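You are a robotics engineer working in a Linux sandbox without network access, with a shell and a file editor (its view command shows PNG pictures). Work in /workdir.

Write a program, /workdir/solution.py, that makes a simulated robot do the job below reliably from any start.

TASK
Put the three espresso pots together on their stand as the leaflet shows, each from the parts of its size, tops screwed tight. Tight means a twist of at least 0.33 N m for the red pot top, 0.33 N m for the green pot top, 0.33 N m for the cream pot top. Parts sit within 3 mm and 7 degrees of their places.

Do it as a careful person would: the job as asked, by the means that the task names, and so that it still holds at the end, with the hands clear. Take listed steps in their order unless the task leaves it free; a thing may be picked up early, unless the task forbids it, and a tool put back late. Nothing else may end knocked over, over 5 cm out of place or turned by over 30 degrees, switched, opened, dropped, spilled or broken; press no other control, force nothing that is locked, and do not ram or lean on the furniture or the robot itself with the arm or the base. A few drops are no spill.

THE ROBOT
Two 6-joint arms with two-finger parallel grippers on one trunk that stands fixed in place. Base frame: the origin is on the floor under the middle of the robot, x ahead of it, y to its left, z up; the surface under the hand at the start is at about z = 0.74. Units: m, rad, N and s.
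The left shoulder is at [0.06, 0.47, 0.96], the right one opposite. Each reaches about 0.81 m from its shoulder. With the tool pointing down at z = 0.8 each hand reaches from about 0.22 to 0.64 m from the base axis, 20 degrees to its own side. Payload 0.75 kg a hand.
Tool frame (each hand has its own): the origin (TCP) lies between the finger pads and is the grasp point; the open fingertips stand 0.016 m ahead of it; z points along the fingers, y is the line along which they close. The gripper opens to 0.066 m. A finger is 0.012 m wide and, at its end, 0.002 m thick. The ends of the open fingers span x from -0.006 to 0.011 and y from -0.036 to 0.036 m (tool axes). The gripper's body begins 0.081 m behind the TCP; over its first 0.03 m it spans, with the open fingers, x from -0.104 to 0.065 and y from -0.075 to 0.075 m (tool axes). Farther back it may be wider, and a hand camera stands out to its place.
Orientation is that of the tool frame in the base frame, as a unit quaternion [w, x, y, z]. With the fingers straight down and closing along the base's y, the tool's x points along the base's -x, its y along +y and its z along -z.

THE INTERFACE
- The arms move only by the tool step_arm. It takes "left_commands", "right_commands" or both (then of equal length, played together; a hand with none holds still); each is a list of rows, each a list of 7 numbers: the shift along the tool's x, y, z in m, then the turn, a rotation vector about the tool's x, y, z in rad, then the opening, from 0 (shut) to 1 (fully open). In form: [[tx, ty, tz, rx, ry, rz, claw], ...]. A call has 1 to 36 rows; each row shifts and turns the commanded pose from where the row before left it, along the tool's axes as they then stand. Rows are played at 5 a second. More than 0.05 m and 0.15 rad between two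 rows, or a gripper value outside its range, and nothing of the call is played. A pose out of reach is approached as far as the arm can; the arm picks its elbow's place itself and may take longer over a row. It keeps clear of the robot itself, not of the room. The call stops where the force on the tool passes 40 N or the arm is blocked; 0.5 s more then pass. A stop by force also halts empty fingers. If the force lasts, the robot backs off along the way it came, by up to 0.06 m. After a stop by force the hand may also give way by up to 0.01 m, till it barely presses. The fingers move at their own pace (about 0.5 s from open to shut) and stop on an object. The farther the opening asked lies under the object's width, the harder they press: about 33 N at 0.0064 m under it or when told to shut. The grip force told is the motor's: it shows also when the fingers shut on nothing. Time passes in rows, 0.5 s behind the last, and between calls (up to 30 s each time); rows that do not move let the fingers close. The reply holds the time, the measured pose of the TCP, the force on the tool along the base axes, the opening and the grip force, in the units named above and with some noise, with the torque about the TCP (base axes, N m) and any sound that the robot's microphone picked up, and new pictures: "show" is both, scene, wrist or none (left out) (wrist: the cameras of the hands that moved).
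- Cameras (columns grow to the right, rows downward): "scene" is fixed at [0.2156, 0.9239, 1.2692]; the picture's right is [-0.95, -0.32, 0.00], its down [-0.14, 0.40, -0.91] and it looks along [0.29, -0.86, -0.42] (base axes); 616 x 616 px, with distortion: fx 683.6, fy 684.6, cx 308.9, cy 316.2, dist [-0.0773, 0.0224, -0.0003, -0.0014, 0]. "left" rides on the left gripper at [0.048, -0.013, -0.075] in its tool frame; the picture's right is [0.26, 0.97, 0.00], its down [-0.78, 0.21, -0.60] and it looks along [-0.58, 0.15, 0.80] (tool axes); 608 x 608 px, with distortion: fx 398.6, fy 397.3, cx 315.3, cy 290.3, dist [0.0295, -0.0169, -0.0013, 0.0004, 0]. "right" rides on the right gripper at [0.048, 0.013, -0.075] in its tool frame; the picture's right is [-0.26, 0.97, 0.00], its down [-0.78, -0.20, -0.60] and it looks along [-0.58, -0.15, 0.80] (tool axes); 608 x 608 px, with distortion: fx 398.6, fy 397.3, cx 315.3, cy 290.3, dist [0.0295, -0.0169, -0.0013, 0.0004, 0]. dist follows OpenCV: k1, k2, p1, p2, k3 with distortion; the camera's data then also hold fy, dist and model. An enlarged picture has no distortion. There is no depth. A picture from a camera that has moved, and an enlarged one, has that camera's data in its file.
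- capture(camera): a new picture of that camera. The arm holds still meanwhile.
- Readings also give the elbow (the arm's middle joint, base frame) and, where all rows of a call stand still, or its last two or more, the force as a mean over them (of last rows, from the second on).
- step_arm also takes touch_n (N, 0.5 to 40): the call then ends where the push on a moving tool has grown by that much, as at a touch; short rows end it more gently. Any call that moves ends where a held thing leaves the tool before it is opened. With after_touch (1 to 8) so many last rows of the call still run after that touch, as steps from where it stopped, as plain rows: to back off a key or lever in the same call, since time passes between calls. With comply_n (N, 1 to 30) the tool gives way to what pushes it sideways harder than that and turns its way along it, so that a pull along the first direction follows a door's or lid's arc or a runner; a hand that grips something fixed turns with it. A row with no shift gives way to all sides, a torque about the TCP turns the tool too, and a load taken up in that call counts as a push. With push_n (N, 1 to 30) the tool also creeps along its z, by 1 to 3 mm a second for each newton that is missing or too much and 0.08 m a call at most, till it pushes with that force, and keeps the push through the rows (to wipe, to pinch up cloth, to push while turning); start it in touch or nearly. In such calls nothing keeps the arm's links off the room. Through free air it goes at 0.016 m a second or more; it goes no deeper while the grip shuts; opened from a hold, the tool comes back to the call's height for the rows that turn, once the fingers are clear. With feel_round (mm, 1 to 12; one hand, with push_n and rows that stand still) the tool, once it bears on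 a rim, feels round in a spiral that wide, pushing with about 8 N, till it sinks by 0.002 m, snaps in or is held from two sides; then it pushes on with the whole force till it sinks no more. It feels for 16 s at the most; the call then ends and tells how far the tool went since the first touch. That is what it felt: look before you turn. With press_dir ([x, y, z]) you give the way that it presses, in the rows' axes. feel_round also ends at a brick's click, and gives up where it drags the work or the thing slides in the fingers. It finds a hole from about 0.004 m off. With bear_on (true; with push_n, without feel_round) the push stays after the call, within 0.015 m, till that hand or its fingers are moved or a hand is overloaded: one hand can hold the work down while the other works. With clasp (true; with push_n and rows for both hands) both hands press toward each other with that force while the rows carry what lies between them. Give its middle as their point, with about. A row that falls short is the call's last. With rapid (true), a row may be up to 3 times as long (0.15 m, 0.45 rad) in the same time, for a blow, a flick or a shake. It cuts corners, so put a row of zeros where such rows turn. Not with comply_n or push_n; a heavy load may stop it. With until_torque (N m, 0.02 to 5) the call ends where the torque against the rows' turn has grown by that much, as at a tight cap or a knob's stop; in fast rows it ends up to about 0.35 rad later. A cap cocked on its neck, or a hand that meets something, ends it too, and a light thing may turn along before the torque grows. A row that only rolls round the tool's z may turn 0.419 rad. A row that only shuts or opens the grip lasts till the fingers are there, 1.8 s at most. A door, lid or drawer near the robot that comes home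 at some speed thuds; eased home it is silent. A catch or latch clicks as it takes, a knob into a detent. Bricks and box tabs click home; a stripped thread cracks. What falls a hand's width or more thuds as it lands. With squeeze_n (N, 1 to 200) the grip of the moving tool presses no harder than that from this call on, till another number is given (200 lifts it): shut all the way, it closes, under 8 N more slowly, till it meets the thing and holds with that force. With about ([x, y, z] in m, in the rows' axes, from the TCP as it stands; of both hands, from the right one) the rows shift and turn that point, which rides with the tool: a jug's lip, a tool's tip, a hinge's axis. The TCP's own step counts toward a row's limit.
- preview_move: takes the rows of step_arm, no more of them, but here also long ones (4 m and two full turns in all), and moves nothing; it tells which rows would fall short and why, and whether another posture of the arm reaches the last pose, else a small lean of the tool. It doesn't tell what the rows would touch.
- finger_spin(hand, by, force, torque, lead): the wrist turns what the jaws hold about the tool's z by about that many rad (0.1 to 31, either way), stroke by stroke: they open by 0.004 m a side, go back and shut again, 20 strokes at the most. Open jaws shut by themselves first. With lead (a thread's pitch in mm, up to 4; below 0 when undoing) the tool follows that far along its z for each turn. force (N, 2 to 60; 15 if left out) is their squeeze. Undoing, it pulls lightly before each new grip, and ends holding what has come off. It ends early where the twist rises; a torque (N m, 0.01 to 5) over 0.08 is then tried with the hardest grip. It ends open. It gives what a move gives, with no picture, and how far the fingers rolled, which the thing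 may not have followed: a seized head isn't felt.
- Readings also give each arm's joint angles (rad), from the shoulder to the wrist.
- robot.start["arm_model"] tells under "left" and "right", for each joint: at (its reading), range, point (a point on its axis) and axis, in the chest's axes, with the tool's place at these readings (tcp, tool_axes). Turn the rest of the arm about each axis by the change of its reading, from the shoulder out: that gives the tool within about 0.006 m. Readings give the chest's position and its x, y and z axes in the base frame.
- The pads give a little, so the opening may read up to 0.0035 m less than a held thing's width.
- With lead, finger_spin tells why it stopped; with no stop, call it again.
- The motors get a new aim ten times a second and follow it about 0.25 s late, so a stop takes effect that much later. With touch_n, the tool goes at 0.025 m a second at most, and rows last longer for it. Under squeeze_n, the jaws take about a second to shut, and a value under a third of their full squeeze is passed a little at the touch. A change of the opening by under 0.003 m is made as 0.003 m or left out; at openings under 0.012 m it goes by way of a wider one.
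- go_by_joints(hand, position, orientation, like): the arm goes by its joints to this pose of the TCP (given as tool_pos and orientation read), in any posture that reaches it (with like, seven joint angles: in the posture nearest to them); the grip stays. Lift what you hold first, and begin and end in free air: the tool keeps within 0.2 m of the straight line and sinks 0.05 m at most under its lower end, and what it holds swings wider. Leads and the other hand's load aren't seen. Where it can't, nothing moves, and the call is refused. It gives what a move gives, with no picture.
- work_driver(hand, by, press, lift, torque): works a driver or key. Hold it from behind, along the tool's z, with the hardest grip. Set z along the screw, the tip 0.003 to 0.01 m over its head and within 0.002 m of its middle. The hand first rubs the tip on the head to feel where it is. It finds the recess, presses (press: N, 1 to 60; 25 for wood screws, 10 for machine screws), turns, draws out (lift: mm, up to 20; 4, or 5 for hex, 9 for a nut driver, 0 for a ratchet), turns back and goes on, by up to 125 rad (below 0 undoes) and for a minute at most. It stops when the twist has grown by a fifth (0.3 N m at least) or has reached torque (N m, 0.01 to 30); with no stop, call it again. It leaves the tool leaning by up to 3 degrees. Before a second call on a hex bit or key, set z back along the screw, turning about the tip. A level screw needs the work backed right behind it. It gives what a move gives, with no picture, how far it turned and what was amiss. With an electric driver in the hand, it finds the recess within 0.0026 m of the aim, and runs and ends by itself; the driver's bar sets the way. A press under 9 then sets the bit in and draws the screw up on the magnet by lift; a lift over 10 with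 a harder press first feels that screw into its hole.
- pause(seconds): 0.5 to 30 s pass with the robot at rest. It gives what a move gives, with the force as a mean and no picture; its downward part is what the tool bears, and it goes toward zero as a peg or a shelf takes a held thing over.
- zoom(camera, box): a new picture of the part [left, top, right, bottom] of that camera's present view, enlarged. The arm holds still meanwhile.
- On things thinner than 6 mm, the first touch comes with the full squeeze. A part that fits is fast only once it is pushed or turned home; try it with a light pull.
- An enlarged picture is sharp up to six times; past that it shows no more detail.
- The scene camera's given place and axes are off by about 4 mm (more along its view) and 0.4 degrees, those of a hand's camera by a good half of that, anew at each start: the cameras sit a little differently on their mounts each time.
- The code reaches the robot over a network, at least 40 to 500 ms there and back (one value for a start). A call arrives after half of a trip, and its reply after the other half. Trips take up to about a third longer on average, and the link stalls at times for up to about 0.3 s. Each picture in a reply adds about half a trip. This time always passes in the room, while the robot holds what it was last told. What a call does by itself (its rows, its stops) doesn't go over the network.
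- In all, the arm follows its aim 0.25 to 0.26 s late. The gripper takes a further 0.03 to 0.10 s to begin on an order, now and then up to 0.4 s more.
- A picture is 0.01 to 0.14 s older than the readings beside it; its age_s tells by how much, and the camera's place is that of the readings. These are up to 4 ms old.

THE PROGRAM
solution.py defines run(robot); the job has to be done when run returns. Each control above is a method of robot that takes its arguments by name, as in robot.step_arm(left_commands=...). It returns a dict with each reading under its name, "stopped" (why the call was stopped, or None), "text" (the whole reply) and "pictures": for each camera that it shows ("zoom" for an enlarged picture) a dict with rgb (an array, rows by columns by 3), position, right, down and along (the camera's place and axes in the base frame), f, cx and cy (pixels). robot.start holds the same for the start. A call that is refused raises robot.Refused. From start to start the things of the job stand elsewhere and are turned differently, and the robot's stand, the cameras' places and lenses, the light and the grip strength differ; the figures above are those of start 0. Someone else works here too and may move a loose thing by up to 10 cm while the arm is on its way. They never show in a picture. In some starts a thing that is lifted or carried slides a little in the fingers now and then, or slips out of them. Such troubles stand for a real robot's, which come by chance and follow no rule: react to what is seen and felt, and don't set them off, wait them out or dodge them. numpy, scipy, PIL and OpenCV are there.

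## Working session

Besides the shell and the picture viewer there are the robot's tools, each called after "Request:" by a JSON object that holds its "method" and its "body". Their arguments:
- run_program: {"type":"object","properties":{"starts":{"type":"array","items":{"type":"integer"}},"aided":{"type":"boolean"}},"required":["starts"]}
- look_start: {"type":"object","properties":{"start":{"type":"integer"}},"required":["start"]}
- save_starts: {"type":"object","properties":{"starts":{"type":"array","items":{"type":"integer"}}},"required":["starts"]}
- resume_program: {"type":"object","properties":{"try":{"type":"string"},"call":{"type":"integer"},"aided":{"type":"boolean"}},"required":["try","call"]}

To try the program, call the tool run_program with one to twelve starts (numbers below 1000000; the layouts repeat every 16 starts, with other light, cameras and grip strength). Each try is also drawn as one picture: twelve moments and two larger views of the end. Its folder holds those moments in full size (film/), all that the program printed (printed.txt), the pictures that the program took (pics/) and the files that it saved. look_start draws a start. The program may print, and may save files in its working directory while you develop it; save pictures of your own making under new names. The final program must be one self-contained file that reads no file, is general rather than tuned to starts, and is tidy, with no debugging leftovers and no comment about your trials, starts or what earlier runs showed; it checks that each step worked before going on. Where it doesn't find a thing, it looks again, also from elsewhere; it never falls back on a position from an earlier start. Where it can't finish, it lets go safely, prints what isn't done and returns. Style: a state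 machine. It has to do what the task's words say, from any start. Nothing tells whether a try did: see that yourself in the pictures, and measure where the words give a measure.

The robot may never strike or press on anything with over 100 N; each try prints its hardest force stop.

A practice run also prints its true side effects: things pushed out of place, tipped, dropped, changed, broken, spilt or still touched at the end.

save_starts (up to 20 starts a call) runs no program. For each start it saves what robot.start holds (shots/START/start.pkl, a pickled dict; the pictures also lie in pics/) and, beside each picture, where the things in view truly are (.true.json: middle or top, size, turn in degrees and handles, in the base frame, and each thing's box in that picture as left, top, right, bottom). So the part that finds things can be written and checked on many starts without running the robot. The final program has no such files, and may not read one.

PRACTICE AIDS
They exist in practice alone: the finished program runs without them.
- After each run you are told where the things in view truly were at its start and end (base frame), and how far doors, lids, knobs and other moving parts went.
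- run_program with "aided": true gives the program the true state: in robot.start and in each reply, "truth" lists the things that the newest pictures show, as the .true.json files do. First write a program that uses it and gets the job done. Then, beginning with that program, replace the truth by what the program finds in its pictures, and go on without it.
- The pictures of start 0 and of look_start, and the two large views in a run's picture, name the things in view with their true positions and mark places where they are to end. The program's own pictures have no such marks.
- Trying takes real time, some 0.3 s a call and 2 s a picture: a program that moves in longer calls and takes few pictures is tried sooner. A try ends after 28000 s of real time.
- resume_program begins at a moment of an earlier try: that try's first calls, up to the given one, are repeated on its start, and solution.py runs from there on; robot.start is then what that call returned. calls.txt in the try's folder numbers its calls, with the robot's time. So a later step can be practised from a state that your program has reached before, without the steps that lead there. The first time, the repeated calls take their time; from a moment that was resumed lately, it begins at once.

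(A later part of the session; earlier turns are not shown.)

Request:
{"method": "run_program", "body": {"starts": [0,33,34,35,36,37,38,39,40,41,42,43], "aided": true}}

```text
start 0: the program ran to its end; ended at 1172 s after 637 calls; force stops 0; side effects: none; picture: runs/043_start0/film.png
truly, at the start (base frame, m): pot stand middle [0.471, -0.042, 0.749], turned -71.0 degrees; small pot boiler middle [0.518, 0.223, 0.773], turned -152.0 degrees; small coffee basket middle [0.712, -0.334, 0.763], turned -54.0 degrees; small gasket middle [0.459, -0.348, 0.757], turned -91.0 degrees; small filter disc middle [0.377, -0.434, 0.757], turned -91.0 degrees; red pot lid middle [0.564, -0.542, 0.756], turned -92.0 degrees; medium pot boiler middle [0.761, 0.249, 0.769], turned 99.0 degrees; medium coffee basket middle [0.712, -0.418, 0.767], turned 77.0 degrees; medium gasket middle [0.457, -0.436, 0.757], turned -91.0 degrees; medium filter disc middle [0.38, -0.258, 0.757], turned -91.0 degrees; green pot lid middle [0.414, -0.554, 0.756], turned 140.0 degrees; large pot boiler middle [0.358, 0.27, 0.781], turned -4.0 degrees; large coffee basket middle [0.755, -0.571, 0.771], turned 111.0 degrees; large gasket middle [0.46, -0.26, 0.757], turned -91.0 degrees; large filter disc middle [0.379, -0.346, 0.757], turned -91.0 degrees; cream pot lid middle [0.541, -0.349, 0.764], turned -91.0 degrees
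truly, at the end (base frame, m): pot stand middle [0.47, -0.042, 0.749], turned -71.0 degrees; small pot boiler middle [0.395, 0.007, 0.777], turned -176.0 degrees; small filter disc middle [0.394, 0.007, 0.806], turned -11.0 degrees; red pot lid middle [0.564, -0.542, 0.756], turned -92.0 degrees; medium pot boiler middle [0.439, -0.125, 0.781], turned -119.0 degrees; green pot lid middle [0.439, -0.124, 0.883], turned -153.0 degrees; large pot boiler middle [0.522, -0.025, 0.785], turned -106.0 degrees; large coffee basket middle [0.754, -0.541, 0.758], turned 127.0 degrees; large gasket middle [0.46, -0.26, 0.757], turned -91.0 degrees; large filter disc middle [0.379, -0.346, 0.757], turned -91.0 degrees; cream pot lid middle [0.54, -0.349, 0.764], turned -91.0 degrees; red pot top middle [0.363, 0.394, 0.779], turned 180.0 degrees; green pot top middle [0.433, -0.118, 0.837], turned 134.0 degrees; cream pot top middle [0.611, 0.392, 0.787], turned -68.0 degrees; funnel board middle [0.501, -0.349, 0.765], turned -91.0 degrees; boiler board middle [0.506, 0.283, 0.744], turned -90.0 degrees
In state take: the right arm was stopped: stopped in row 4 (right hand): the held thing left the tool; the commanded pose is now the measured one
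In state carry: the right arm was stopped: stopped in row 9 (right hand): the held thing left the tool; the commanded pose is now the measured one
No hand can take the large basket where it is seen.
No hand can take the large basket where it is seen.
No hand can take the large basket where it is seen.
No hand can take the large basket where it is seen.
No hand can take the large basket where it is seen.
No hand can take the large basket where it is seen.
No hand can take the large basket where it is seen.
The small disc does not sit well.
In state carry: the place of the small top is not seen
In state carry: the place of the small top is not seen
In state carry: the place of the small top is not seen
In state carry: the place of the small top is not seen
In state carry: the place of the small top is not seen
In state carry: the place of the small top is not seen
In state carry: the place of the small top is not seen
In state carry: the place of the small top is not seen
In state carry: the place of the small top is not seen
Not done: the large basket is not in its place.
Not done: the large gasket is not in its place.
Not done: the large disc is not in its place.
Not done: the small top is not in its place.
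Not done: the large top is not in its place.
Not done: the small lid is not in its place.
Not done: the large lid is not in its place.

start 33: the program ran to its end; ended at 1857 s after 979 calls; force stops 1, the hardest at 40 N; side effects: none; picture: runs/043_start33/film.png
truly, at the start (base frame, m): pot stand middle [0.419, 0.131, 0.749], turned -86.0 degrees; small pot boiler middle [0.452, 0.428, 0.773], turned -165.0 degrees; small coffee basket middle [0.583, -0.025, 0.763], turned -112.0 degrees; small gasket middle [0.408, -0.16, 0.757], turned -90.0 degrees; small filter disc middle [0.328, -0.248, 0.757], turned -90.0 degrees; red pot lid middle [0.49, -0.072, 0.764], turned -90.0 degrees; medium pot boiler middle [0.555, 0.395, 0.777], turned -90.0 degrees; medium coffee basket middle [0.542, -0.332, 0.767], turned 104.0 degrees; medium gasket middle [0.408, -0.248, 0.757], turned -90.0 degrees; medium filter disc middle [0.328, -0.072, 0.757], turned -90.0 degrees; green pot lid middle [0.698, -0.132, 0.756], turned 84.0 degrees; large pot boiler middle [0.296, 0.357, 0.781], turned 41.0 degrees; large coffee basket middle [0.451, -0.35, 0.771], turned -93.0 degrees; large gasket middle [0.408, -0.072, 0.757], turned -90.0 degrees; large filter disc middle [0.328, -0.16, 0.757], turned -90.0 degrees; cream pot lid middle [0.49, -0.16, 0.764], turned -90.0 degrees
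truly, at the end (base frame, m): pot stand middle [0.416, 0.132, 0.749], turned -87.0 degrees; small pot boiler middle [0.358, 0.201, 0.777], turned -2.0 degrees; red pot lid middle [0.358, 0.201, 0.867], turned -139.0 degrees; medium pot boiler middle [0.366, 0.061, 0.781], turned 58.0 degrees; green pot lid middle [0.366, 0.061, 0.883], turned 116.0 degrees; large pot boiler middle [0.469, 0.135, 0.785], turned -122.0 degrees; cream pot lid middle [0.47, 0.135, 0.899], turned 27.0 degrees; red pot top middle [0.348, 0.2, 0.825], turned -175.0 degrees; green pot top middle [0.364, 0.052, 0.837], turned -101.0 degrees; cream pot top middle [0.465, 0.127, 0.849], turned -118.0 degrees; boiler board middle [0.45, 0.48, 0.744], turned -90.0 degrees; funnel board middle [0.45, -0.16, 0.765], turned -90.0 degrees
The large gasket does not sit well.
The small disc does not sit well.
The small disc does not sit well.
The medium disc does not sit well.
In state take: the left arm was stopped: stopped in row 5 (left hand): the force on the tool passed its limit at 40 N (the readings are from after the stop); the commanded pose is now the measured one
The medium lid does not sit well.

start 34: the program ran to its end; ended at 2032 s after 1064 calls; force stops 0; side effects: none; picture: runs/043_start34/film.png
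truly, at the start (base frame, m): pot stand middle [0.449, 0.027, 0.749], turned -26.0 degrees; small pot boiler middle [0.785, 0.303, 0.765], turned 101.0 degrees; small coffee basket middle [0.661, -0.317, 0.763], turned 37.0 degrees; small gasket middle [0.396, -0.289, 0.757], turned -94.0 degrees; small filter disc middle [0.31, -0.371, 0.757], turned -94.0 degrees; red pot lid middle [0.503, -0.199, 0.764], turned -164.0 degrees; medium pot boiler middle [0.553, 0.332, 0.777], turned 174.0 degrees; medium coffee basket middle [0.558, -0.3, 0.777], turned -94.0 degrees; medium gasket middle [0.39, -0.376, 0.757], turned -94.0 degrees; medium filter disc middle [0.323, -0.195, 0.757], turned -94.0 degrees; green pot lid middle [0.696, -0.536, 0.756], turned -64.0 degrees; large pot boiler middle [0.377, 0.282, 0.781], turned 1.0 degrees; large coffee basket middle [0.514, -0.535, 0.771], turned -150.0 degrees; large gasket middle [0.403, -0.201, 0.757], turned -94.0 degrees; large filter disc middle [0.317, -0.283, 0.757], turned -94.0 degrees; cream pot lid middle [0.478, -0.294, 0.764], turned -94.0 degrees
truly, at the end (base frame, m): pot stand middle [0.446, 0.028, 0.749], turned -27.0 degrees; small pot boiler middle [0.355, 0.01, 0.777], turned -20.0 degrees; red pot lid middle [0.356, 0.01, 0.867], turned -141.0 degrees; medium pot boiler middle [0.482, -0.052, 0.781], turned -8.0 degrees; green pot lid middle [0.483, -0.052, 0.883], turned -12.0 degrees; large pot boiler middle [0.469, 0.076, 0.785], turned -119.0 degrees; cream pot lid middle [0.468, 0.075, 0.899], turned 22.0 degrees; red pot top middle [0.348, 0.004, 0.825], turned -141.0 degrees; green pot top middle [0.491, -0.048, 0.837], turned 24.0 degrees; cream pot top middle [0.47, 0.067, 0.849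], turned -88.0 degrees; boiler board middle [0.441, 0.341, 0.744], turned -92.0 degrees; funnel board middle [0.438, -0.292, 0.765], turned -94.0 degrees
The small gasket does not sit well.
The medium gasket does not sit well.
The medium gasket does not sit well.
The medium disc does not sit well.
The medium disc does not sit well.
The large lid does not sit well.

start 35: the program ran to its end; ended at 2303 s after 1254 calls; force stops 0; side effects: none; picture: runs/043_start35/film.png
truly, at the start (base frame, m): pot stand middle [0.475, 0.012, 0.749], turned 176.0 degrees; small pot boiler middle [0.402, 0.219, 0.773], turned 91.0 degrees; small coffee basket middle [0.312, -0.188, 0.763], turned 176.0 degrees; small gasket middle [0.408, -0.36, 0.757], turned -90.0 degrees; small filter disc middle [0.328, -0.448, 0.757], turned -90.0 degrees; red pot lid middle [0.286, -0.056, 0.756], turned 70.0 degrees; medium pot boiler middle [0.647, 0.209, 0.769], turned -113.0 degrees; medium coffee basket middle [0.627, -0.371, 0.767], turned 170.0 degrees; medium gasket middle [0.408, -0.448, 0.757], turned -90.0 degrees; medium filter disc middle [0.328, -0.272, 0.757], turned -90.0 degrees; green pot lid middle [0.505, -0.574, 0.756], turned -41.0 degrees; large pot boiler middle [0.296, 0.226, 0.781], turned 36.0 degrees; large coffee basket middle [0.57, -0.448, 0.78], turned -90.0 degrees; large gasket middle [0.408, -0.272, 0.757], turned -90.0 degrees; large filter disc middle [0.328, -0.36, 0.757], turned -90.0 degrees; cream pot lid middle [0.49, -0.36, 0.764], turned -90.0 degrees
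truly, at the end (base frame, m): pot stand middle [0.476, 0.012, 0.749], turned 176.0 degrees; small pot boiler middle [0.558, 0.175, 0.78], turned 173.0 degrees; red pot lid middle [0.286, -0.056, 0.756], turned 70.0 degrees; medium pot boiler middle [0.411, 0.072, 0.781], turned 52.0 degrees; green pot lid middle [0.411, 0.072, 0.883], turned -35.0 degrees; large pot boiler middle [0.473, -0.042, 0.785], turned -39.0 degrees; large gasket middle [0.472, -0.041, 0.821], turned -136.0 degrees; large filter disc middle [0.472, -0.042, 0.822], turned -130.0 degrees; cream pot lid middle [0.49, -0.36, 0.764], turned -90.0 degrees; red pot top middle [0.538, 0.132, 0.787], turned 165.0 degrees; green pot top middle [0.404, 0.066, 0.837], turned -142.0 degrees; cream pot top middle [0.745, 0.416, 0.779], turned 44.0 degrees; funnel board middle [0.45, -0.36, 0.765], turned -90.0 degrees; boiler board middle [0.445, 0.299, 0.744], turned -89.0 degrees
The medium boiler does not sit well.
The large boiler does not sit well.
The medium basket does not sit well.
The medium gasket does not sit well.
The large gasket does not sit well.
The medium disc does not sit well.
In state stroke: the left arm was stopped: stopped in row 2 (left hand): the held thing left the tool; the commanded pose is now the measured one
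In state survey: the left arm was stopped: stopped in row 6 (left hand): the arm was blocked (hand on something outside); the commanded pose is now the measured one
In state survey: the left arm was stopped: stopped in row 6 (left hand): the arm was blocked (hand on something outside); the commanded pose is now the measured one
In state survey: the left arm was stopped: stopped in row 6 (left hand): the arm was blocked (hand on something outside); the commanded pose is now the measured one
In state carry: the place of the large top is not seen
In state carry: the place of the large top is not seen
In state carry: the place of the large top is not seen
In state carry: the place of the large top is not seen
In state carry: the place of the large top is not seen
In state carry: the place of the large top is not seen
In state carry: the place of the large top is not seen
In state carry: the place of the large top is not seen
In state carry: the place of the large top is not seen
Not done: the small top is not in its place.
Not done: the large top is not in its place.
Not done: the small lid is not in its place.
Not done: the large lid is not in its place.

start 36: the program ran to its end; ended at 1561 s after 857 calls; force stops 0; side effects: none; picture: runs/043_start36/film.png
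truly, at the start (base frame, m): pot stand middle [0.475, -0.082, 0.749], turned 2.0 degrees; small pot boiler middle [0.523, 0.1, 0.765], turned -14.0 degrees; small coffee basket middle [0.642, -0.295, 0.763], turned 116.0 degrees; small gasket middle [0.408, -0.36, 0.757], turned -90.0 degrees; small filter disc middle [0.328, -0.448, 0.757], turned -90.0 degrees; red pot lid middle [0.72, -0.384, 0.756], turned -50.0 degrees; medium pot boiler middle [0.701, 0.246, 0.769], turned -121.0 degrees; medium coffee basket middle [0.454, -0.537, 0.767], turned -38.0 degrees; medium gasket middle [0.408, -0.448, 0.757], turned -90.0 degrees; medium filter disc middle [0.328, -0.272, 0.757], turned -90.0 degrees; green pot lid middle [0.49, -0.448, 0.764], turned -90.0 degrees; large pot boiler middle [0.295, 0.089, 0.773], turned 1.0 degrees; large coffee basket middle [0.644, -0.54, 0.771], turned -9.0 degrees; large gasket middle [0.408, -0.272, 0.757], turned -90.0 degrees; large filter disc middle [0.328, -0.36, 0.757], turned -90.0 degrees; cream pot lid middle [0.49, -0.36, 0.764], turned -90.0 degrees
truly, at the end (base frame, m): pot stand middle [0.474, -0.083, 0.749], turned 2.0 degrees; small pot boiler middle [0.403, -0.141, 0.777], turned -67.0 degrees; small gasket middle [0.404, -0.141, 0.805], turned -63.0 degrees; small filter disc middle [0.404, -0.141, 0.806], turned -61.0 degrees; red pot lid middle [0.72, -0.384, 0.756], turned -50.0 degrees; medium pot boiler middle [0.544, -0.135, 0.781], turned 110.0 degrees; green pot lid middle [0.544, -0.135, 0.883], turned -20.0 degrees; large pot boiler middle [0.472, -0.029, 0.785], turned -17.0 degrees; large coffee basket middle [0.471, -0.029, 0.791], turned -16.0 degrees; large gasket middle [0.408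, -0.272, 0.757], turned -90.0 degrees; large filter disc middle [0.328, -0.36, 0.757], turned -90.0 degrees; cream pot lid middle [0.49, -0.36, 0.764], turned -90.0 degrees; red pot top middle [0.34, 0.244, 0.779], turned -106.0 degrees; green pot top middle [0.538, -0.142, 0.837], turned -129.0 degrees; cream pot top middle [0.568, 0.375, 0.787], turned 68.0 degrees; funnel board middle [0.45, -0.36, 0.765], turned -90.0 degrees
The large boiler does not sit well.
The large boiler does not sit well.
The large basket is not where it was.
The large basket is not where it was.
The large basket is not where it was.
The large basket is not where it was.
The large basket does not sit well.
In state carry: the place of the large basket is not seen
In state carry: the place of the large basket is not seen
In state carry: the place of the large basket is not seen
In state carry: the place of the large basket is not seen
The small disc does not sit well.
The medium disc does not sit well.
In state take: the fingers did not close on the small top as they should
In state take: the fingers did not close on the small top as they should
In state take: the fingers did not close on the small top as they should
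In state take: the fingers did not close on the small top as they should
In state take: the fingers did not close on the small top as they should
In state take: the fingers did not close on the small top as they should
In state take: the fingers did not close on the small top as they should
In state take: the fingers did not close on the small top as they should
In state take: the fingers did not close on the small top as they should
Not done: the large basket is not in its place.
Not done: the large gasket is not in its place.
Not done: the large disc is not in its place.
Not done: the small top is not in its place.
Not done: the large top is not in its place.
Not done: the small lid is not in its place.
Not done: the large lid is not in its place.

start 37: the program ran to its end; ended at 1749 s after 829 calls; force stops 0; side effects: none; picture: runs/043_start37/film.png
truly, at the start (base frame, m): pot stand middle [0.474, 0.048, 0.749], turned -95.0 degrees; small pot boiler middle [0.465, 0.283, 0.773], turned -66.0 degrees; small coffee basket middle [0.651, -0.269, 0.763], turned -38.0 degrees; small gasket middle [0.408, -0.26, 0.757], turned -90.0 degrees; small filter disc middle [0.328, -0.348, 0.757], turned -90.0 degrees; red pot lid middle [0.529, -0.399, 0.763], turned 79.0 degrees; medium pot boiler middle [0.578, 0.263, 0.775], turned -101.0 degrees; medium coffee basket middle [0.557, -0.128, 0.759], turned 1.0 degrees; medium gasket middle [0.408, -0.348, 0.757], turned -90.0 degrees; medium filter disc middle [0.328, -0.172, 0.757], turned -90.0 degrees; green pot lid middle [0.338, -0.447, 0.756], turned 111.0 degrees; large pot boiler middle [0.315, 0.302, 0.781], turned 145.0 degrees; large coffee basket middle [0.747, -0.334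, 0.771], turned -179.0 degrees; large gasket middle [0.408, -0.172, 0.757], turned -90.0 degrees; large filter disc middle [0.328, -0.26, 0.757], turned -90.0 degrees; cream pot lid middle [0.49, -0.26, 0.764], turned -90.0 degrees
truly, at the end (base frame, m): pot stand middle [0.474, 0.051, 0.749], turned -96.0 degrees; small pot boiler middle [0.426, 0.129, 0.777], turned -119.0 degrees; red pot lid middle [0.426, 0.128, 0.867], turned -156.0 degrees; medium pot boiler middle [0.415, -0.012, 0.781], turned -135.0 degrees; medium coffee basket middle [0.557, -0.149, 0.759], turned -10.0 degrees; medium gasket middle [0.383, -0.363, 0.757], turned -96.0 degrees; medium filter disc middle [0.321, -0.179, 0.757], turned -96.0 degrees; green pot lid middle [0.338, -0.447, 0.756], turned 111.0 degrees; large pot boiler middle [0.529, 0.045, 0.785], turned 78.0 degrees; cream pot lid middle [0.53, 0.045, 0.899], turned 28.0 degrees; red pot top middle [0.435, 0.133, 0.825], turned 23.0 degrees; green pot top middle [0.454, 0.536, 0.782], turned -152.0 degrees; cream pot top middle [0.521, 0.04, 0.849], turned -152.0 degrees; boiler board middle [0.454, 0.395, 0.744], turned -84.0 degrees; funnel board middle [0.433, -0.28, 0.765], turned -96.0 degrees
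In state take: the right arm was stopped: stopped in row 4 (right hand): the held thing left the tool; the commanded pose is now the measured one
The small basket is not where it was.
The medium basket is not where it was.
The medium basket is not where it was.
The medium basket is not where it was.
The medium basket is not where it was.
The medium basket is not where it was.
The medium basket is not where it was.
The medium basket is not where it was.
The medium basket is not where it was.
The medium basket is not where it was.
The small lid is not where it was.
In state take: the fingers did not close on the small lid as they should
The small lid is not where it was.
The large lid is not where it was.
Not done: the medium basket is not in its place.
Not done: the medium gasket is not in its place.
Not done: the medium disc is not in its place.
Not done: the medium top is not in its place.
Not done: the medium lid is not in its place.

start 38: the program ran to its end; ended at 2389 s after 1437 calls; force stops 5, the hardest at 40 N; side effects: none; picture: runs/043_start38/film.png
truly, at the start (base frame, m): pot stand middle [0.556, -0.052, 0.749], turned 94.0 degrees; small pot boiler middle [0.497, 0.152, 0.773], turned -92.0 degrees; small coffee basket middle [0.704, -0.402, 0.763], turned 66.0 degrees; small gasket middle [0.458, -0.41, 0.757], turned -90.0 degrees; small filter disc middle [0.378, -0.498, 0.757], turned -90.0 degrees; red pot lid middle [0.54, -0.322, 0.764], turned -90.0 degrees; medium pot boiler middle [0.598, 0.166, 0.777], turned 63.0 degrees; medium coffee basket middle [0.62, -0.41, 0.777], turned -90.0 degrees; medium gasket middle [0.458, -0.498, 0.757], turned -90.0 degrees; medium filter disc middle [0.378, -0.322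, 0.757], turned -90.0 degrees; green pot lid middle [0.637, -0.632, 0.756], turned 87.0 degrees; large pot boiler middle [0.377, 0.177, 0.781], turned -178.0 degrees; large coffee basket middle [0.439, -0.61, 0.771], turned -132.0 degrees; large gasket middle [0.458, -0.322, 0.757], turned -90.0 degrees; large filter disc middle [0.378, -0.41, 0.757], turned -90.0 degrees; cream pot lid middle [0.54, -0.41, 0.764], turned -90.0 degrees
truly, at the end (base frame, m): pot stand middle [0.558, -0.051, 0.749], turned 94.0 degrees; small pot boiler middle [0.617, -0.119, 0.777], turned -52.0 degrees; red pot lid middle [0.616, -0.119, 0.867], turned -20.0 degrees; medium pot boiler middle [0.606, 0.02, 0.781], turned -176.0 degrees; green pot lid middle [0.607, 0.02, 0.883], turned 173.0 degrees; large pot boiler middle [0.503, -0.054, 0.785], turned 113.0 degrees; large gasket middle [0.503, -0.054, 0.821], turned -114.0 degrees; large filter disc middle [0.503, -0.055, 0.822], turned -3.0 degrees; cream pot lid middle [0.545, -0.409, 0.764], turned -90.0 degrees; red pot top middle [0.611, -0.126, 0.825], turned -130.0 degrees; green pot top middle [0.61, 0.028, 0.837], turned 64.0 degrees; cream pot top middle [0.739, 0.314, 0.779], turned 93.0 degrees; funnel board middle [0.505, -0.409, 0.765], turned -90.0 degrees; boiler board middle [0.511, 0.236, 0.744], turned -92.0 degrees
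The small boiler does not sit well.
The small boiler does not sit well.
In state take: the fingers did not close on the small gasket as they should
The large gasket does not sit well.
The small disc does not sit well.
The medium disc does not sit well.
In state carry: the place of the small top is not seen
In state leave: the small top is not seen
In state carry: the place of the medium top is not seen
In state stroke: the left arm was stopped: stopped in row 13 (left hand): the force on the tool passed its limit at 40 N (the readings are from after the stop); the commanded pose is now the measured one
In state stroke: the left arm was stopped: stopped in row 3 (left hand): the force on the tool passed its limit at 40 N (the readings are from after the stop); the commanded pose is now the measured one
In state stroke: the left arm was stopped: stopped in row 3 (left hand): the force on the tool passed its limit at 40 N (the readings are from after the stop); the commanded pose is now the measured one
In state stroke: the left arm was stopped: stopped in row 18 (left hand): the force on the tool passed its limit at 40 N (the readings are from after the stop); the commanded pose is now the measured one
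In state stroke: the left arm was stopped: stopped in row 3 (left hand): the force on the tool passed its limit at 40 N (the readings are from after the stop); the commanded pose is now the measured one
In state carry: the place of the large top is not seen
In state carry: the place of the large top is not seen
In state carry: the place of the large top is not seen
In state carry: the place of the large top is not seen
In state carry: the place of the large top is not seen
In state carry: the place of the large top is not seen
In state carry: the place of the large top is not seen
In state carry: the place of the large top is not seen
In state carry: the place of the large top is not seen
The medium lid is not where it was.
The medium lid is not where it was.
The medium lid is not where it was.
Not done: the large top is not in its place.
Not done: the large lid is not in its place.

start 39: the program ran to its end; ended at 1129 s after 598 calls; force stops 0; side effects: none; picture: runs/043_start39/film.png
truly, at the start (base frame, m): pot stand middle [0.587, 0.068, 0.749], turned -70.0 degrees; small pot boiler middle [0.549, 0.276, 0.773], turned -168.0 degrees; small coffee basket middle [0.754, -0.205, 0.763], turned 137.0 degrees; small gasket middle [0.508, -0.26, 0.757], turned -90.0 degrees; small filter disc middle [0.428, -0.348, 0.757], turned -90.0 degrees; red pot lid middle [0.59, -0.172, 0.764], turned -90.0 degrees; medium pot boiler middle [0.647, 0.305, 0.777], turned -96.0 degrees; medium coffee basket middle [0.746, -0.285, 0.767], turned 83.0 degrees; medium gasket middle [0.508, -0.348, 0.757], turned -90.0 degrees; medium filter disc middle [0.428, -0.172, 0.757], turned -90.0 degrees; green pot lid middle [0.495, -0.462, 0.756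], turned 25.0 degrees; large pot boiler middle [0.422, 0.36, 0.781], turned 70.0 degrees; large coffee basket middle [0.732, -0.462, 0.771], turned -20.0 degrees; large gasket middle [0.508, -0.172, 0.757], turned -90.0 degrees; large filter disc middle [0.428, -0.26, 0.757], turned -90.0 degrees; cream pot lid middle [0.59, -0.26, 0.764], turned -90.0 degrees
truly, at the end (base frame, m): pot stand middle [0.587, 0.068, 0.749], turned -70.0 degrees; small pot boiler middle [0.512, 0.118, 0.777], turned -179.0 degrees; small coffee basket middle [0.754, -0.205, 0.763], turned 137.0 degrees; small gasket middle [0.508, -0.26, 0.757], turned -90.0 degrees; red pot lid middle [0.59, -0.172, 0.764], turned -90.0 degrees; medium pot boiler middle [0.559, -0.013, 0.781], turned -152.0 degrees; medium coffee basket middle [0.563, -0.01, 0.798], turned 148.0 degrees; medium gasket middle [0.508, -0.348, 0.757], turned -90.0 degrees; medium filter disc middle [0.428, -0.172, 0.757], turned -90.0 degrees; green pot lid middle [0.495, -0.462, 0.756], turned 25.0 degrees; large pot boiler middle [0.64, 0.087, 0.785], turned 148.0 degrees; large coffee basket middle [0.639, 0.087, 0.791], turned 33.0 degrees; large gasket middle [0.508, -0.172, 0.757], turned -90.0 degrees; large filter disc middle [0.428, -0.26, 0.757], turned -90.0 degrees; cream pot lid middle [0.59, -0.26, 0.764], turned -90.0 degrees; red pot top middle [0.427, 0.541, 0.779], turned -69.0 degrees
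The small boiler does not sit well.
The small boiler does not sit well.
The medium boiler does not sit well.
No hand can take the small basket where it is seen.
No hand can take the small basket where it is seen.
No hand can take the small basket where it is seen.
No hand can take the small basket where it is seen.
No hand can take the small basket where it is seen.
No hand can take the small basket where it is seen.
No hand can take the small basket where it is seen.
No hand can take the small basket where it is seen.
No hand can take the small basket where it is seen.
The medium basket does not sit well.
In state take: the fingers did not close on the medium basket as they should
The medium basket is not where it was.
No hand can take the medium basket where it is seen.
The medium basket is not where it was.
The large basket is not where it was.
The large basket is not where it was.
The large basket does not sit well.
In state carry: the large basket has slipped out
Not done: the small basket is not in its place.
Not done: the medium basket is not in its place.
Not done: the large basket is not in its place.
Not done: the small gasket is not in its place.
Not done: the medium gasket is not in its place.
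Not done: the large gasket is not in its place.
Not done: the small disc is not in its place.
Not done: the medium disc is not in its place.
Not done: the large disc is not in its place.
Not done: the small top is not in its place.
Not done: the medium top is not in its place.
Not done: the large top is not in its place.
Not done: the small lid is not in its place.
Not done: the medium lid is not in its place.
Not done: the large lid is not in its place.

start 40: the program ran to its end; ended at 1176 s after 589 calls; force stops 3, the hardest at 53 N; side effects: none; picture: runs/043_start40/film.png
truly, at the start (base frame, m): pot stand middle [0.453, -0.057, 0.749], turned 14.0 degrees; small pot boiler middle [0.474, 0.209, 0.773], turned -35.0 degrees; small coffee basket middle [0.638, -0.228, 0.754], turned 85.0 degrees; small gasket middle [0.408, -0.36, 0.757], turned -90.0 degrees; small filter disc middle [0.328, -0.448, 0.757], turned -90.0 degrees; red pot lid middle [0.49, -0.272, 0.764], turned -90.0 degrees; medium pot boiler middle [0.607, 0.255, 0.777], turned -124.0 degrees; medium coffee basket middle [0.642, -0.33, 0.756], turned 114.0 degrees; medium gasket middle [0.408, -0.448, 0.757], turned -90.0 degrees; medium filter disc middle [0.328, -0.272, 0.757], turned -90.0 degrees; green pot lid middle [0.464, -0.56, 0.756], turned 68.0 degrees; large pot boiler middle [0.319, 0.142, 0.781], turned -88.0 degrees; large coffee basket middle [0.746, -0.402, 0.771], turned -141.0 degrees; large gasket middle [0.408, -0.272, 0.757], turned -90.0 degrees; large filter disc middle [0.328, -0.36, 0.757], turned -90.0 degrees; cream pot lid middle [0.49, -0.36, 0.764], turned -90.0 degrees
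truly, at the end (base frame, m): pot stand middle [0.453, -0.057, 0.749], turned 14.0 degrees; small pot boiler middle [0.398, -0.128, 0.777], turned -130.0 degrees; small coffee basket middle [0.638, -0.228, 0.754], turned 85.0 degrees; small gasket middle [0.408, -0.36, 0.757], turned -90.0 degrees; small filter disc middle [0.328, -0.448, 0.757], turned -90.0 degrees; red pot lid middle [0.49, -0.272, 0.764], turned -90.0 degrees; medium pot boiler middle [0.533, -0.093, 0.781], turned 133.0 degrees; medium coffee basket middle [0.642, -0.33, 0.756], turned 114.0 degrees; medium gasket middle [0.408, -0.448, 0.757], turned -90.0 degrees; medium filter disc middle [0.328, -0.272, 0.757], turned -90.0 degrees; green pot lid middle [0.464, -0.56, 0.756], turned 68.0 degrees; large pot boiler middle [0.442, -0.003, 0.785], turned -72.0 degrees; large coffee basket middle [0.447, -0.003, 0.802], turned -127.0 degrees; large gasket middle [0.408, -0.272, 0.757], turned -90.0 degrees; large filter disc middle [0.328, -0.36, 0.757], turned -90.0 degrees; cream pot lid middle [0.49, -0.36, 0.764], turned -90.0 degrees
In state carry: the left arm was stopped: stopped in row 5 (left hand): the held thing left the tool; the commanded pose is now the measured one
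The large boiler does not sit well.
The small basket is not where it was.
The small basket is not where it was.
The small basket is not where it was.
The small basket is not where it was.
The small basket is not where it was.
The small basket is not where it was.
The small basket is not where it was.
The small basket is not where it was.
The small basket is not where it was.
No hand can take the medium basket where it is seen.
No hand can take the medium basket where it is seen.
No hand can take the medium basket where it is seen.
In state locate: the left arm was stopped: stopped in row 4 (left hand): the force on the tool passed its limit at 40 N (the readings are from after the stop); the commanded pose is now the measured one
The medium basket is not where it was.
The large basket is not in its place.
In state survey: the left arm was stopped: stopped in row 5 (left hand): the force on the tool passed its limit at 53 N (the readings are from after the stop); the commanded pose is now the measured one
In state survey: the left arm was stopped: stopped in row 6 (left hand): the force on the tool passed its limit at 46 N (the readings are from after the stop); the commanded pose is now the measured one
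Not done: the small basket is not in its place.
Not done: the medium basket is not in its place.
Not done: the large basket is not in its place.
Not done: the small gasket is not in its place.
Not done: the medium gasket is not in its place.
Not done: the large gasket is not in its place.
Not done: the small disc is not in its place.
Not done: the medium disc is not in its place.
Not done: the large disc is not in its place.
Not done: the small top is not in its place.
Not done: the medium top is not in its place.
Not done: the large top is not in its place.
Not done: the small lid is not in its place.
Not done: the medium lid is not in its place.
Not done: the large lid is not in its place.

start 41: the program ran to its end; ended at 2110 s after 912 calls; force stops 0; side effects: none; picture: runs/043_start41/film.png
truly, at the start (base frame, m): pot stand middle [0.575, 0.062, 0.749], turned -90.0 degrees; small pot boiler middle [0.566, 0.261, 0.773], turned 130.0 degrees; small coffee basket middle [0.679, -0.105, 0.763], turned -106.0 degrees; small gasket middle [0.508, -0.26, 0.757], turned -90.0 degrees; small filter disc middle [0.428, -0.348, 0.757], turned -90.0 degrees; red pot lid middle [0.59, -0.172, 0.764], turned -90.0 degrees; medium pot boiler middle [0.683, 0.308, 0.777], turned -11.0 degrees; medium coffee basket middle [0.732, -0.29, 0.767], turned 46.0 degrees; medium gasket middle [0.508, -0.348, 0.757], turned -90.0 degrees; medium filter disc middle [0.428, -0.172, 0.757], turned -90.0 degrees; green pot lid middle [0.587, -0.466, 0.756], turned 66.0 degrees; large pot boiler middle [0.4, 0.105, 0.773], turned -177.0 degrees; large coffee basket middle [0.759, -0.474, 0.771], turned -140.0 degrees; large gasket middle [0.508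, -0.172, 0.757], turned -90.0 degrees; large filter disc middle [0.428, -0.26, 0.757], turned -90.0 degrees; cream pot lid middle [0.59, -0.26, 0.764], turned -90.0 degrees
truly, at the end (base frame, m): pot stand middle [0.575, 0.062, 0.749], turned -90.0 degrees; small pot boiler middle [0.52, 0.134, 0.777], turned 110.0 degrees; small filter disc middle [0.52, 0.132, 0.806], turned -4.0 degrees; red pot lid middle [0.59, -0.172, 0.764], turned -90.0 degrees; medium pot boiler middle [0.523, -0.006, 0.781], turned -53.0 degrees; medium coffee basket middle [0.527, -0.003, 0.799], turned 95.0 degrees; medium gasket middle [0.508, -0.348, 0.757], turned -90.0 degrees; medium filter disc middle [0.428, -0.172, 0.757], turned -90.0 degrees; green pot lid middle [0.587, -0.466, 0.756], turned 66.0 degrees; large pot boiler middle [0.629, 0.063, 0.785], turned -72.0 degrees; large coffee basket middle [0.625, 0.066, 0.802], turned -57.0 degrees; large gasket middle [0.508, -0.172, 0.757], turned -90.0 degrees; large filter disc middle [0.428, -0.26, 0.757], turned -90.0 degrees; cream pot lid middle [0.59, -0.26, 0.764], turned -90.0 degrees; red pot top middle [0.429, 0.394, 0.779], turned 111.0 degrees; green pot top middle [0.44, 0.25, 0.783], turned 9.0 degrees
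In state take: the fingers did not close on the medium boiler as they should
In state take: the fingers did not close on the medium boiler as they should
In state take: the fingers did not close on the medium boiler as they should
The large boiler does not sit well.
The medium basket is not in its place.
The medium basket is not where it was.
The medium basket is not where it was.
The large basket is not in its place.
In state carry: the place of the small disc is not seen
In state carry: the place of the small disc is not seen
In state carry: the place of the small top is not seen
In state carry: the place of the small top is not seen
In state carry: the place of the small top is not seen
In state carry: the place of the small top is not seen
In state carry: the place of the small top is not seen
In state carry: the place of the small top is not seen
In state carry: the place of the small top is not seen
In state carry: the place of the small top is not seen
In state carry: the place of the small top is not seen
Not done: the medium basket is not in its place.
Not done: the large basket is not in its place.
Not done: the medium gasket is not in its place.
Not done: the large gasket is not in its place.
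Not done: the medium disc is not in its place.
Not done: the large disc is not in its place.
Not done: the small top is not in its place.
Not done: the medium top is not in its place.
Not done: the large top is not in its place.
Not done: the small lid is not in its place.
Not done: the medium lid is not in its place.
Not done: the large lid is not in its place.

start 42: the program ran to its end; ended at 1523 s after 835 calls; force stops 0; side effects: none; picture: runs/043_start42/film.png
truly, at the start (base frame, m): pot stand middle [0.5, -0.082, 0.749], turned -96.0 degrees; small pot boiler middle [0.474, 0.14, 0.773], turned 144.0 degrees; small coffee basket middle [0.294, -0.153, 0.763], turned 27.0 degrees; small gasket middle [0.408, -0.41, 0.757], turned -90.0 degrees; small filter disc middle [0.328, -0.498, 0.757], turned -90.0 degrees; red pot lid middle [0.494, -0.269, 0.762], turned -74.0 degrees; medium pot boiler middle [0.582, 0.127, 0.777], turned 38.0 degrees; medium coffee basket middle [0.372, -0.595, 0.767], turned -97.0 degrees; medium gasket middle [0.408, -0.498, 0.757], turned -90.0 degrees; medium filter disc middle [0.328, -0.322, 0.757], turned -90.0 degrees; green pot lid middle [0.699, -0.373, 0.756], turned -163.0 degrees; large pot boiler middle [0.337, 0.125, 0.781], turned -90.0 degrees; large coffee basket middle [0.508, -0.5, 0.779], turned -159.0 degrees; large gasket middle [0.408, -0.322, 0.757], turned -90.0 degrees; large filter disc middle [0.328, -0.41, 0.757], turned -90.0 degrees; cream pot lid middle [0.49, -0.41, 0.764], turned -90.0 degrees
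truly, at the end (base frame, m): pot stand middle [0.499, -0.083, 0.749], turned -95.0 degrees; small pot boiler middle [0.452, -0.007, 0.777], turned 22.0 degrees; red pot lid middle [0.451, -0.008, 0.867], turned -80.0 degrees; medium pot boiler middle [0.439, -0.145, 0.781], turned -25.0 degrees; medium gasket middle [0.44, -0.146, 0.813], turned -59.0 degrees; medium filter disc middle [0.441, -0.145, 0.814], turned -93.0 degrees; green pot lid middle [0.699, -0.373, 0.756], turned -163.0 degrees; large pot boiler middle [0.555, -0.088, 0.785], turned -114.0 degrees; large coffee basket middle [0.56, -0.086, 0.801], turned -146.0 degrees; large gasket middle [0.408, -0.322, 0.757], turned -90.0 degrees; large filter disc middle [0.328, -0.41, 0.757], turned -90.0 degrees; cream pot lid middle [0.49, -0.41, 0.764], turned -90.0 degrees; red pot top middle [0.45, 0.002, 0.825], turned 100.0 degrees; green pot top middle [0.435, 0.294, 0.783], turned 27.0 degrees; cream pot top middle [0.707, 0.298, 0.779], turned -120.0 degrees; funnel board middle [0.45, -0.41, 0.765], turned -90.0 degrees
The small boiler does not sit well.
The small boiler is not where it was.
The large boiler does not sit well.
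The large basket is not in its place.
No hand can take the large basket where it is seen.
The large basket is not where it was.
The small disc does not sit well.
The small disc does not sit well.
In state carry: the place of the medium top is not seen
In state carry: the place of the medium top is not seen
In state carry: the place of the medium top is not seen
In state carry: the place of the medium top is not seen
In state carry: the place of the medium top is not seen
In state carry: the place of the medium top is not seen
In state carry: the place of the medium top is not seen
In state carry: the place of the medium top is not seen
In state carry: the place of the medium top is not seen
Not done: the large basket is not in its place.
Not done: the large gasket is not in its place.
Not done: the large disc is not in its place.
Not done: the medium top is not in its place.
Not done: the large top is not in its place.
Not done: the medium lid is not in its place.
Not done: the large lid is not in its place.

start 43: the program did not end by itself; ended at 200 s after 118 calls; force stops 0; side effects: none; picture: runs/043_start43/film.png
truly, at the start (base frame, m): pot stand middle [0.523, 0.002, 0.749], turned 21.0 degrees; small pot boiler middle [0.472, 0.218, 0.773], turned -100.0 degrees; small coffee basket middle [0.523, -0.431, 0.771], turned -176.0 degrees; small gasket middle [0.458, -0.31, 0.757], turned -90.0 degrees; small filter disc middle [0.378, -0.398, 0.757], turned -90.0 degrees; red pot lid middle [0.54, -0.222, 0.764], turned -90.0 degrees; medium pot boiler middle [0.575, 0.243, 0.777], turned -130.0 degrees; medium coffee basket middle [0.437, -0.488, 0.767], turned 45.0 degrees; medium gasket middle [0.458, -0.398, 0.757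], turned -90.0 degrees; medium filter disc middle [0.378, -0.222, 0.757], turned -90.0 degrees; green pot lid middle [0.73, -0.248, 0.756], turned 95.0 degrees; large pot boiler middle [0.319, 0.29, 0.779], turned 80.0 degrees; large coffee basket middle [0.69, -0.371, 0.758], turned -53.0 degrees; large gasket middle [0.458, -0.222, 0.757], turned -90.0 degrees; large filter disc middle [0.378, -0.31, 0.757], turned -90.0 degrees; cream pot lid middle [0.54, -0.31, 0.764], turned -90.0 degrees
truly, at the end (base frame, m): pot stand middle [0.523, 0.002, 0.749], turned 21.0 degrees; small pot boiler middle [0.472, 0.218, 0.773], turned -100.0 degrees; small coffee basket middle [0.523, -0.431, 0.771], turned -176.0 degrees; small gasket middle [0.458, -0.31, 0.757], turned -90.0 degrees; small filter disc middle [0.378, -0.398, 0.757], turned -90.0 degrees; red pot lid middle [0.54, -0.222, 0.764], turned -90.0 degrees; medium pot boiler middle [0.575, 0.243, 0.777], turned -130.0 degrees; medium coffee basket middle [0.437, -0.488, 0.767], turned 45.0 degrees; medium gasket middle [0.458, -0.398, 0.757], turned -90.0 degrees; medium filter disc middle [0.378, -0.222, 0.757], turned -90.0 degrees; green pot lid middle [0.73, -0.248, 0.756], turned 95.0 degrees; large pot boiler middle [0.319, 0.29, 0.779], turned 80.0 degrees; large coffee basket middle [0.69, -0.371, 0.758], turned -53.0 degrees; large gasket middle [0.458, -0.222, 0.757], turned -90.0 degrees; large filter disc middle [0.378, -0.31, 0.757], turned -90.0 degrees; cream pot lid middle [0.54, -0.31, 0.764], turned -90.0 degrees
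```

```bash
cd /workdir; cat runs/043_start43/printed.txt | tail -5; tail -8 runs/043_start43/dev.txt; tail -3 runs/043_start43/calls.txt; tail -2 runs/043_start43/log.jsonl | cut -c1-600; for s in 0 33 34 35 36 37 38 39 40 41 42; do echo $s $(grep -A2 "^36 \|^3[0-9]   survey" runs/043_start$s/dev.txt | tr '\n' ' ' | cut -c1-150); done; grep -h "way \|twists\|fz" runs/043_*/dev.txt | cut -c1-220
```

```text
0   calibrate
36   survey
116 197.4 s capture
117 199.7 s step_arm
118 199.8 s capture
{"stopped": null, "time_s": 199.7, "left_tool_pos": [0.2946, 0.4737, 1.0301], "left_orientation": [-0.006, 0.024, 1.0, 0.002], "left_force": [3.6, -0.3, -0.1], "left_wrist_torque": [0.03, 0.03, -0.02], "left_opening": 0.066, "left_grasp_force": 0.2, "left_joint angles": [-0.012, -0.4, 0.0, 2.07, -0.005, 1.484, -0.061], "left_elbow": [-0.002, 0.4691, 1.2601], "right_tool_pos": [0.6565, -0.3576, 0.9521], "right_orientation": [0.144, -0.396, 0.902, 0.092], "right_force": [-23.1, -2.3, -4.0], "right_wrist_torque": [0.06, 0.06, 0.05], "right_opening": 0.066, "right_grasp_force": 0.1, "right_joint a
{"stopped": null, "taken": "", "truth": [{"name": "pot stand", "centre": [0.523, 0.002, 0.749], "size": [0.25, 0.217, 0.018], "yaw": 21.0, "tilt": 0, "foot_top_z": [0.74, 0.758]}, {"name": "small pot boiler", "centre": [0.472, 0.218, 0.773], "size": [0.061, 0.064, 0.05], "yaw": -100.0, "tilt": 0, "foot_top_z": [0.748, 0.798]}, {"name": "small coffee basket", "centre": [0.523, -0.431, 0.771], "size": [0.044, 0.044, 0.046], "yaw": -176.0, "tilt": 0, "foot_top_z": [0.748, 0.794]}, {"name": "small gasket", "centre": [0.458, -0.31, 0.757], "size": [0.045, 0.045, 0.004], "yaw": -90.0, "tilt": 0, "fo
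0 36 survey cpu 27 s missing [] bare 9
33 36 survey cpu 28 s missing [] bare 75
34 36 survey cpu 28 s missing ['small cup'] bare 58
35 36 survey cpu 27 s missing [] bare 57
36 36 survey cpu 28 s missing [] bare 55
37 36 survey cpu 38 s missing [] bare 68
38 36 survey cpu 29 s missing [] bare 107
39 36 survey cpu 27 s missing [] bare 66
40 36 survey cpu 135 s missing [] bare 48
41 36 survey cpu 79 s missing [] bare 54
42 36 survey cpu 28 s missing [] bare 80
      way right [0.07 0.15 0.9 ] span 41.8 of 44.1 q [ 0.67  0.61  1.28  0.16  1.22 -0.98]
      fz [10, 10, 9, 10, 11, 9, 17, 20, 22]
      twists [0.11, 0.09, 0.08, 0.09, 0.12, 0.12, 0.25, 0.54, 0.73] turned 16.2
      way left [0.05 0.   0.9 ] span 35.1 of 36.1 q [-0.76  0.31  1.84  0.06  0.94 -0.96]
      fz [28, 18, 18, 18, 17, 18, 27, 25, 28]
      twists [0.27, 0.18, 0.15, 0.16, 0.15, 0.12, 0.25, 0.81, 0.8] turned 16.2
      way left [0.06 0.05 0.9 ] span 41.9 of 44.1 q [-0.96  0.62  1.27  0.09  1.2  -0.98]
      fz [11, 11, 12, 12, 10, 11, 17, 18, 17]
      twists [0.07, 0.07, 0.03, 0.06, 0.01, 0.07, 0.09, 0.66, 0.72] turned 16.2
      way left [0.1  0.25 0.77] span 49.9 of 52.1 q [-0.77  0.58  1.3   0.26  1.09 -0.97]
      fz [8, 8, 8, 8, 7, 7, 7, 12, 14, 16]
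      twists [0.1, 0.07, 0.07, 0.08, 0.15, 0.09, 0.06, 0.11, 0.71, 0.85] turned 15.4
      way left [0.11 0.3  0.65] span 30.4 of 36.1 q [-1.06  0.65  1.3   0.26  1.   -0.87]
      fz [10, 10, 10, 10, 10, 11, 11, 11, 17, 16, 19, 21]
      twists [0.1, 0.1, 0.11, 0.15, 0.08, 0.1, 0.11, 0.08, 0.07, 0.26, 0.54, 0.53] turned 15.5
      way right [0.21 0.5  0.42] span 42.6 of 44.1 q [ 0.72  0.69  1.21  0.29  0.82 -0.67]
      fz [12, 12, 12, 13, 12, 14, 12, 13, 12, 12, 12, 13, 17, 19, 17, 20, 21]
      twists [0.16, 0.18, 0.14, 0.16, 0.12, 0.04, 0.14, 0.08, 0.09, 0.12, 0.1, 0.09, 0.14, 0.14, 0.19, 0.57, 0.76] turned 14.3
      way left [0.16 0.4  0.49] span 49.0 of 52.1 q [-0.82  0.63  1.24  0.24  0.98 -0.68]
      fz [10, 10, 13, 10, 12, 10, 12, 11, 11, 10, 10, 16, 16, 20, 23]
      twists [0.11, 0.11, 0.1, 0.12, 0.13, 0.09, 0.04, 0.06, 0.12, 0.07, 0.09, 0.1, 0.31, 0.7, 0.67] turned 14.6
      way left [0.39 0.7  0.42] span 39.5 of 36.1 q [-0.77  0.76  1.19  0.53  0.63 -0.89]
      fz [17, 16, 16, 16, 17, 16, 18, 16, 17, 17, 17, 17, 22, 22, 22, 22, 19, 20]
      twists [0.22, 0.22, 0.22, 0.18, 0.22, 0.25, 0.21, 0.22, 0.23, 0.2, 0.23, 0.18, 0.26, 0.24, 0.2, 0.19, 0.28, 0.51] turned 14.3
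      way left [0.4  0.65 0.42] span 39.5 of 36.1 q [-0.83  0.62  1.31  0.46  0.72 -0.89]
      way left [0.08 0.2  0.9 ] span 44.1 of 44.1 q [-0.88  0.64  1.22  0.13  1.18 -1.03]
      fz [12, 11, 11, 11, 12, 12, 17, 19, 19]
      twists [0.1, 0.1, 0.11, 0.14, 0.12, 0.08, 0.17, 0.72, 0.66] turned 16.2
      way right [0.2  0.45 0.43] span 40.2 of 44.1 q [ 0.55  0.7   1.19  0.27  0.9  -0.56]
      fz [11, 11, 11, 12, 12, 13, 12, 12, 12, 13, 12, 11, 19, 19, 18, 22, 24]
      twists [0.14, 0.13, 0.13, 0.08, 0.15, 0.13, 0.13, 0.12, 0.14, 0.16, 0.13, 0.16, 0.13, 0.11, 0.37, 0.67, 0.73] turned 14.8
      way left [0.05 0.   0.9 ] span 34.3 of 36.1 q [-0.77  0.62  1.33  0.03  1.17 -0.9 ]
      fz [4, 8, 5, 7, 7, 5, 9, 11, 14, 19, 20]
      twists [0.11, 0.1, 0.13, 0.08, 0.14, 0.03, 0.05, 0.39, 0.47, 0.5, 0.62] turned 19.8
      way left [0.37 0.65 0.42] span 50.5 of 52.1 q [-0.85  0.72  1.16  0.54  0.7  -0.82]
      fz [15, 13, 13, 14, 14, 13, 13, 13, 13, 13, 13, 13, 19, 17, 19, 23, 24, 26]
      twists [0.11, 0.21, 0.13, 0.14, 0.07, 0.18, 0.21, 0.15, 0.17, 0.18, 0.22, 0.16, 0.2, 0.23, 0.28, 0.51, 0.45, 1.03] turned 15.1
      way right [0.57 0.8  0.42] span 42.5 of 36.1 q [ 0.46  0.84  1.09  0.72  0.63 -1.12]
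      fz [17, 17, 16, 16, 18, 17, 16, 17, 16, 16, 16, 15, 21, 22, 20, 20, 18, 21, 25, 27, 29, 2, 2, 1, 2, 1, 2, 2, 2, 2, 2, 1, 2, 1]
      twists [0.22, 0.28, 0.3, 0.29, 0.33, 0.34, 0.3, 0.31, 0.24, 0.32, 0.28, 0.27, 0.27, 0.03, 0.04, 0.29, 0.3, 0.42, 0.5, 0.51, 0.71, 0.17, 0.19, 0.21, 0.02, 0.14, 0.2, 0.21, 0.08, 0.2, 0.21, 0.22, 0.2, -0.05] turned 2
      way right [0.58 0.8  0.42] span 40.2 of 36.1 q [ 0.46  0.85  1.09  0.73  0.62 -1.13]
      fz [24, 26, 28]
      twists [0.22, 0.28, 0.3, 0.29, 0.33, 0.34, 0.3, 0.31, 0.24, 0.32, 0.28, 0.27, 0.27, 0.03, 0.04, 0.29, 0.3, 0.42, 0.5, 0.51, 0.71, 0.17, 0.19, 0.21, 0.02, 0.14, 0.2, 0.21, 0.08, 0.2, 0.21, 0.22, 0.2, -0.05, 0.55, 0.
      way left [1.31 0.85 0.42] span 49.4 of 44.1 q [-0.79  0.98  0.79  0.65  0.67 -0.97]
      fz [15, 16, 15, 16, 16, 15, 14, 16, 16, 15, 15, 17, 21, 22, 22, 22, 21, 26, 26]
      twists [0.24, 0.07, 0.21, 0.25, 0.25, 0.26, 0.24, 0.25, 0.18, 0.25, 0.24, 0.02, 0.2, 0.24, 0.31, 0.28, 0.47, 0.52] turned 15.1
      way left [1.3  0.85 0.42] span 47.5 of 44.1 q [-0.79  0.98  0.79  0.6   0.65 -0.92]
      fz [25, 25]
      twists [0.24, 0.07, 0.21, 0.25, 0.25, 0.26, 0.24, 0.25, 0.18, 0.25, 0.24, 0.02, 0.2, 0.24, 0.31, 0.28, 0.47, 0.52, 0.69] turned 16.0
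      way left [1.36 0.85 0.42] span 47.8 of 44.1 q [-0.79  0.99  0.78  0.61  0.65 -0.94]
      fz [29, 29]
      twists [0.24, 0.07, 0.21, 0.25, 0.25, 0.26, 0.24, 0.25, 0.18, 0.25, 0.24, 0.02, 0.2, 0.24, 0.31, 0.28, 0.47, 0.52, 0.69, 0.59] turned 16.8
      way left [1.38 0.85 0.42] span 48.2 of 44.1 q [-0.8   0.99  0.79  0.69  0.67 -1.02]
      fz [29]
      twists [0.24, 0.07, 0.21, 0.25, 0.25, 0.26, 0.24, 0.25, 0.18, 0.25, 0.24, 0.02, 0.2, 0.24, 0.31, 0.28, 0.47, 0.52, 0.69, 0.59] turned 16.8
      way left [1.37 0.85 0.42] span 44.1 of 44.1 q [-0.79  0.99  0.78  0.63  0.68 -0.96]
      fz [29]
      twists [0.24, 0.07, 0.21, 0.25, 0.25, 0.26, 0.24, 0.25, 0.18, 0.25, 0.24, 0.02, 0.2, 0.24, 0.31, 0.28, 0.47, 0.52, 0.69, 0.59] turned 16.8
      way left [1.35 0.85 0.42] span 47.5 of 44.1 q [-0.8   0.99  0.8   0.66  0.65 -1.  ]
      fz [29]
      twists [0.24, 0.07, 0.21, 0.25, 0.25, 0.26, 0.24, 0.25, 0.18, 0.25, 0.24, 0.02, 0.2, 0.24, 0.31, 0.28, 0.47, 0.52, 0.69, 0.59, 0.68] turned 17.6
      way right [0.24 0.5  0.42] span 33.0 of 36.1 q [ 0.83  0.74  1.18  0.25  0.77 -0.59]
      fz [14, 13, 14, 14, 14, 13, 13, 14, 13, 12, 13, 14, 19, 19, 19, 20, 21, 25]
      twists [0.13, 0.13, 0.09, 0.05, 0.13, 0.17, 0.15, 0.1, 0.19, 0.17, 0.12, 0.12, 0.16, 0.18, 0.14, 0.43, 0.58, 0.56] turned 15.1
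```

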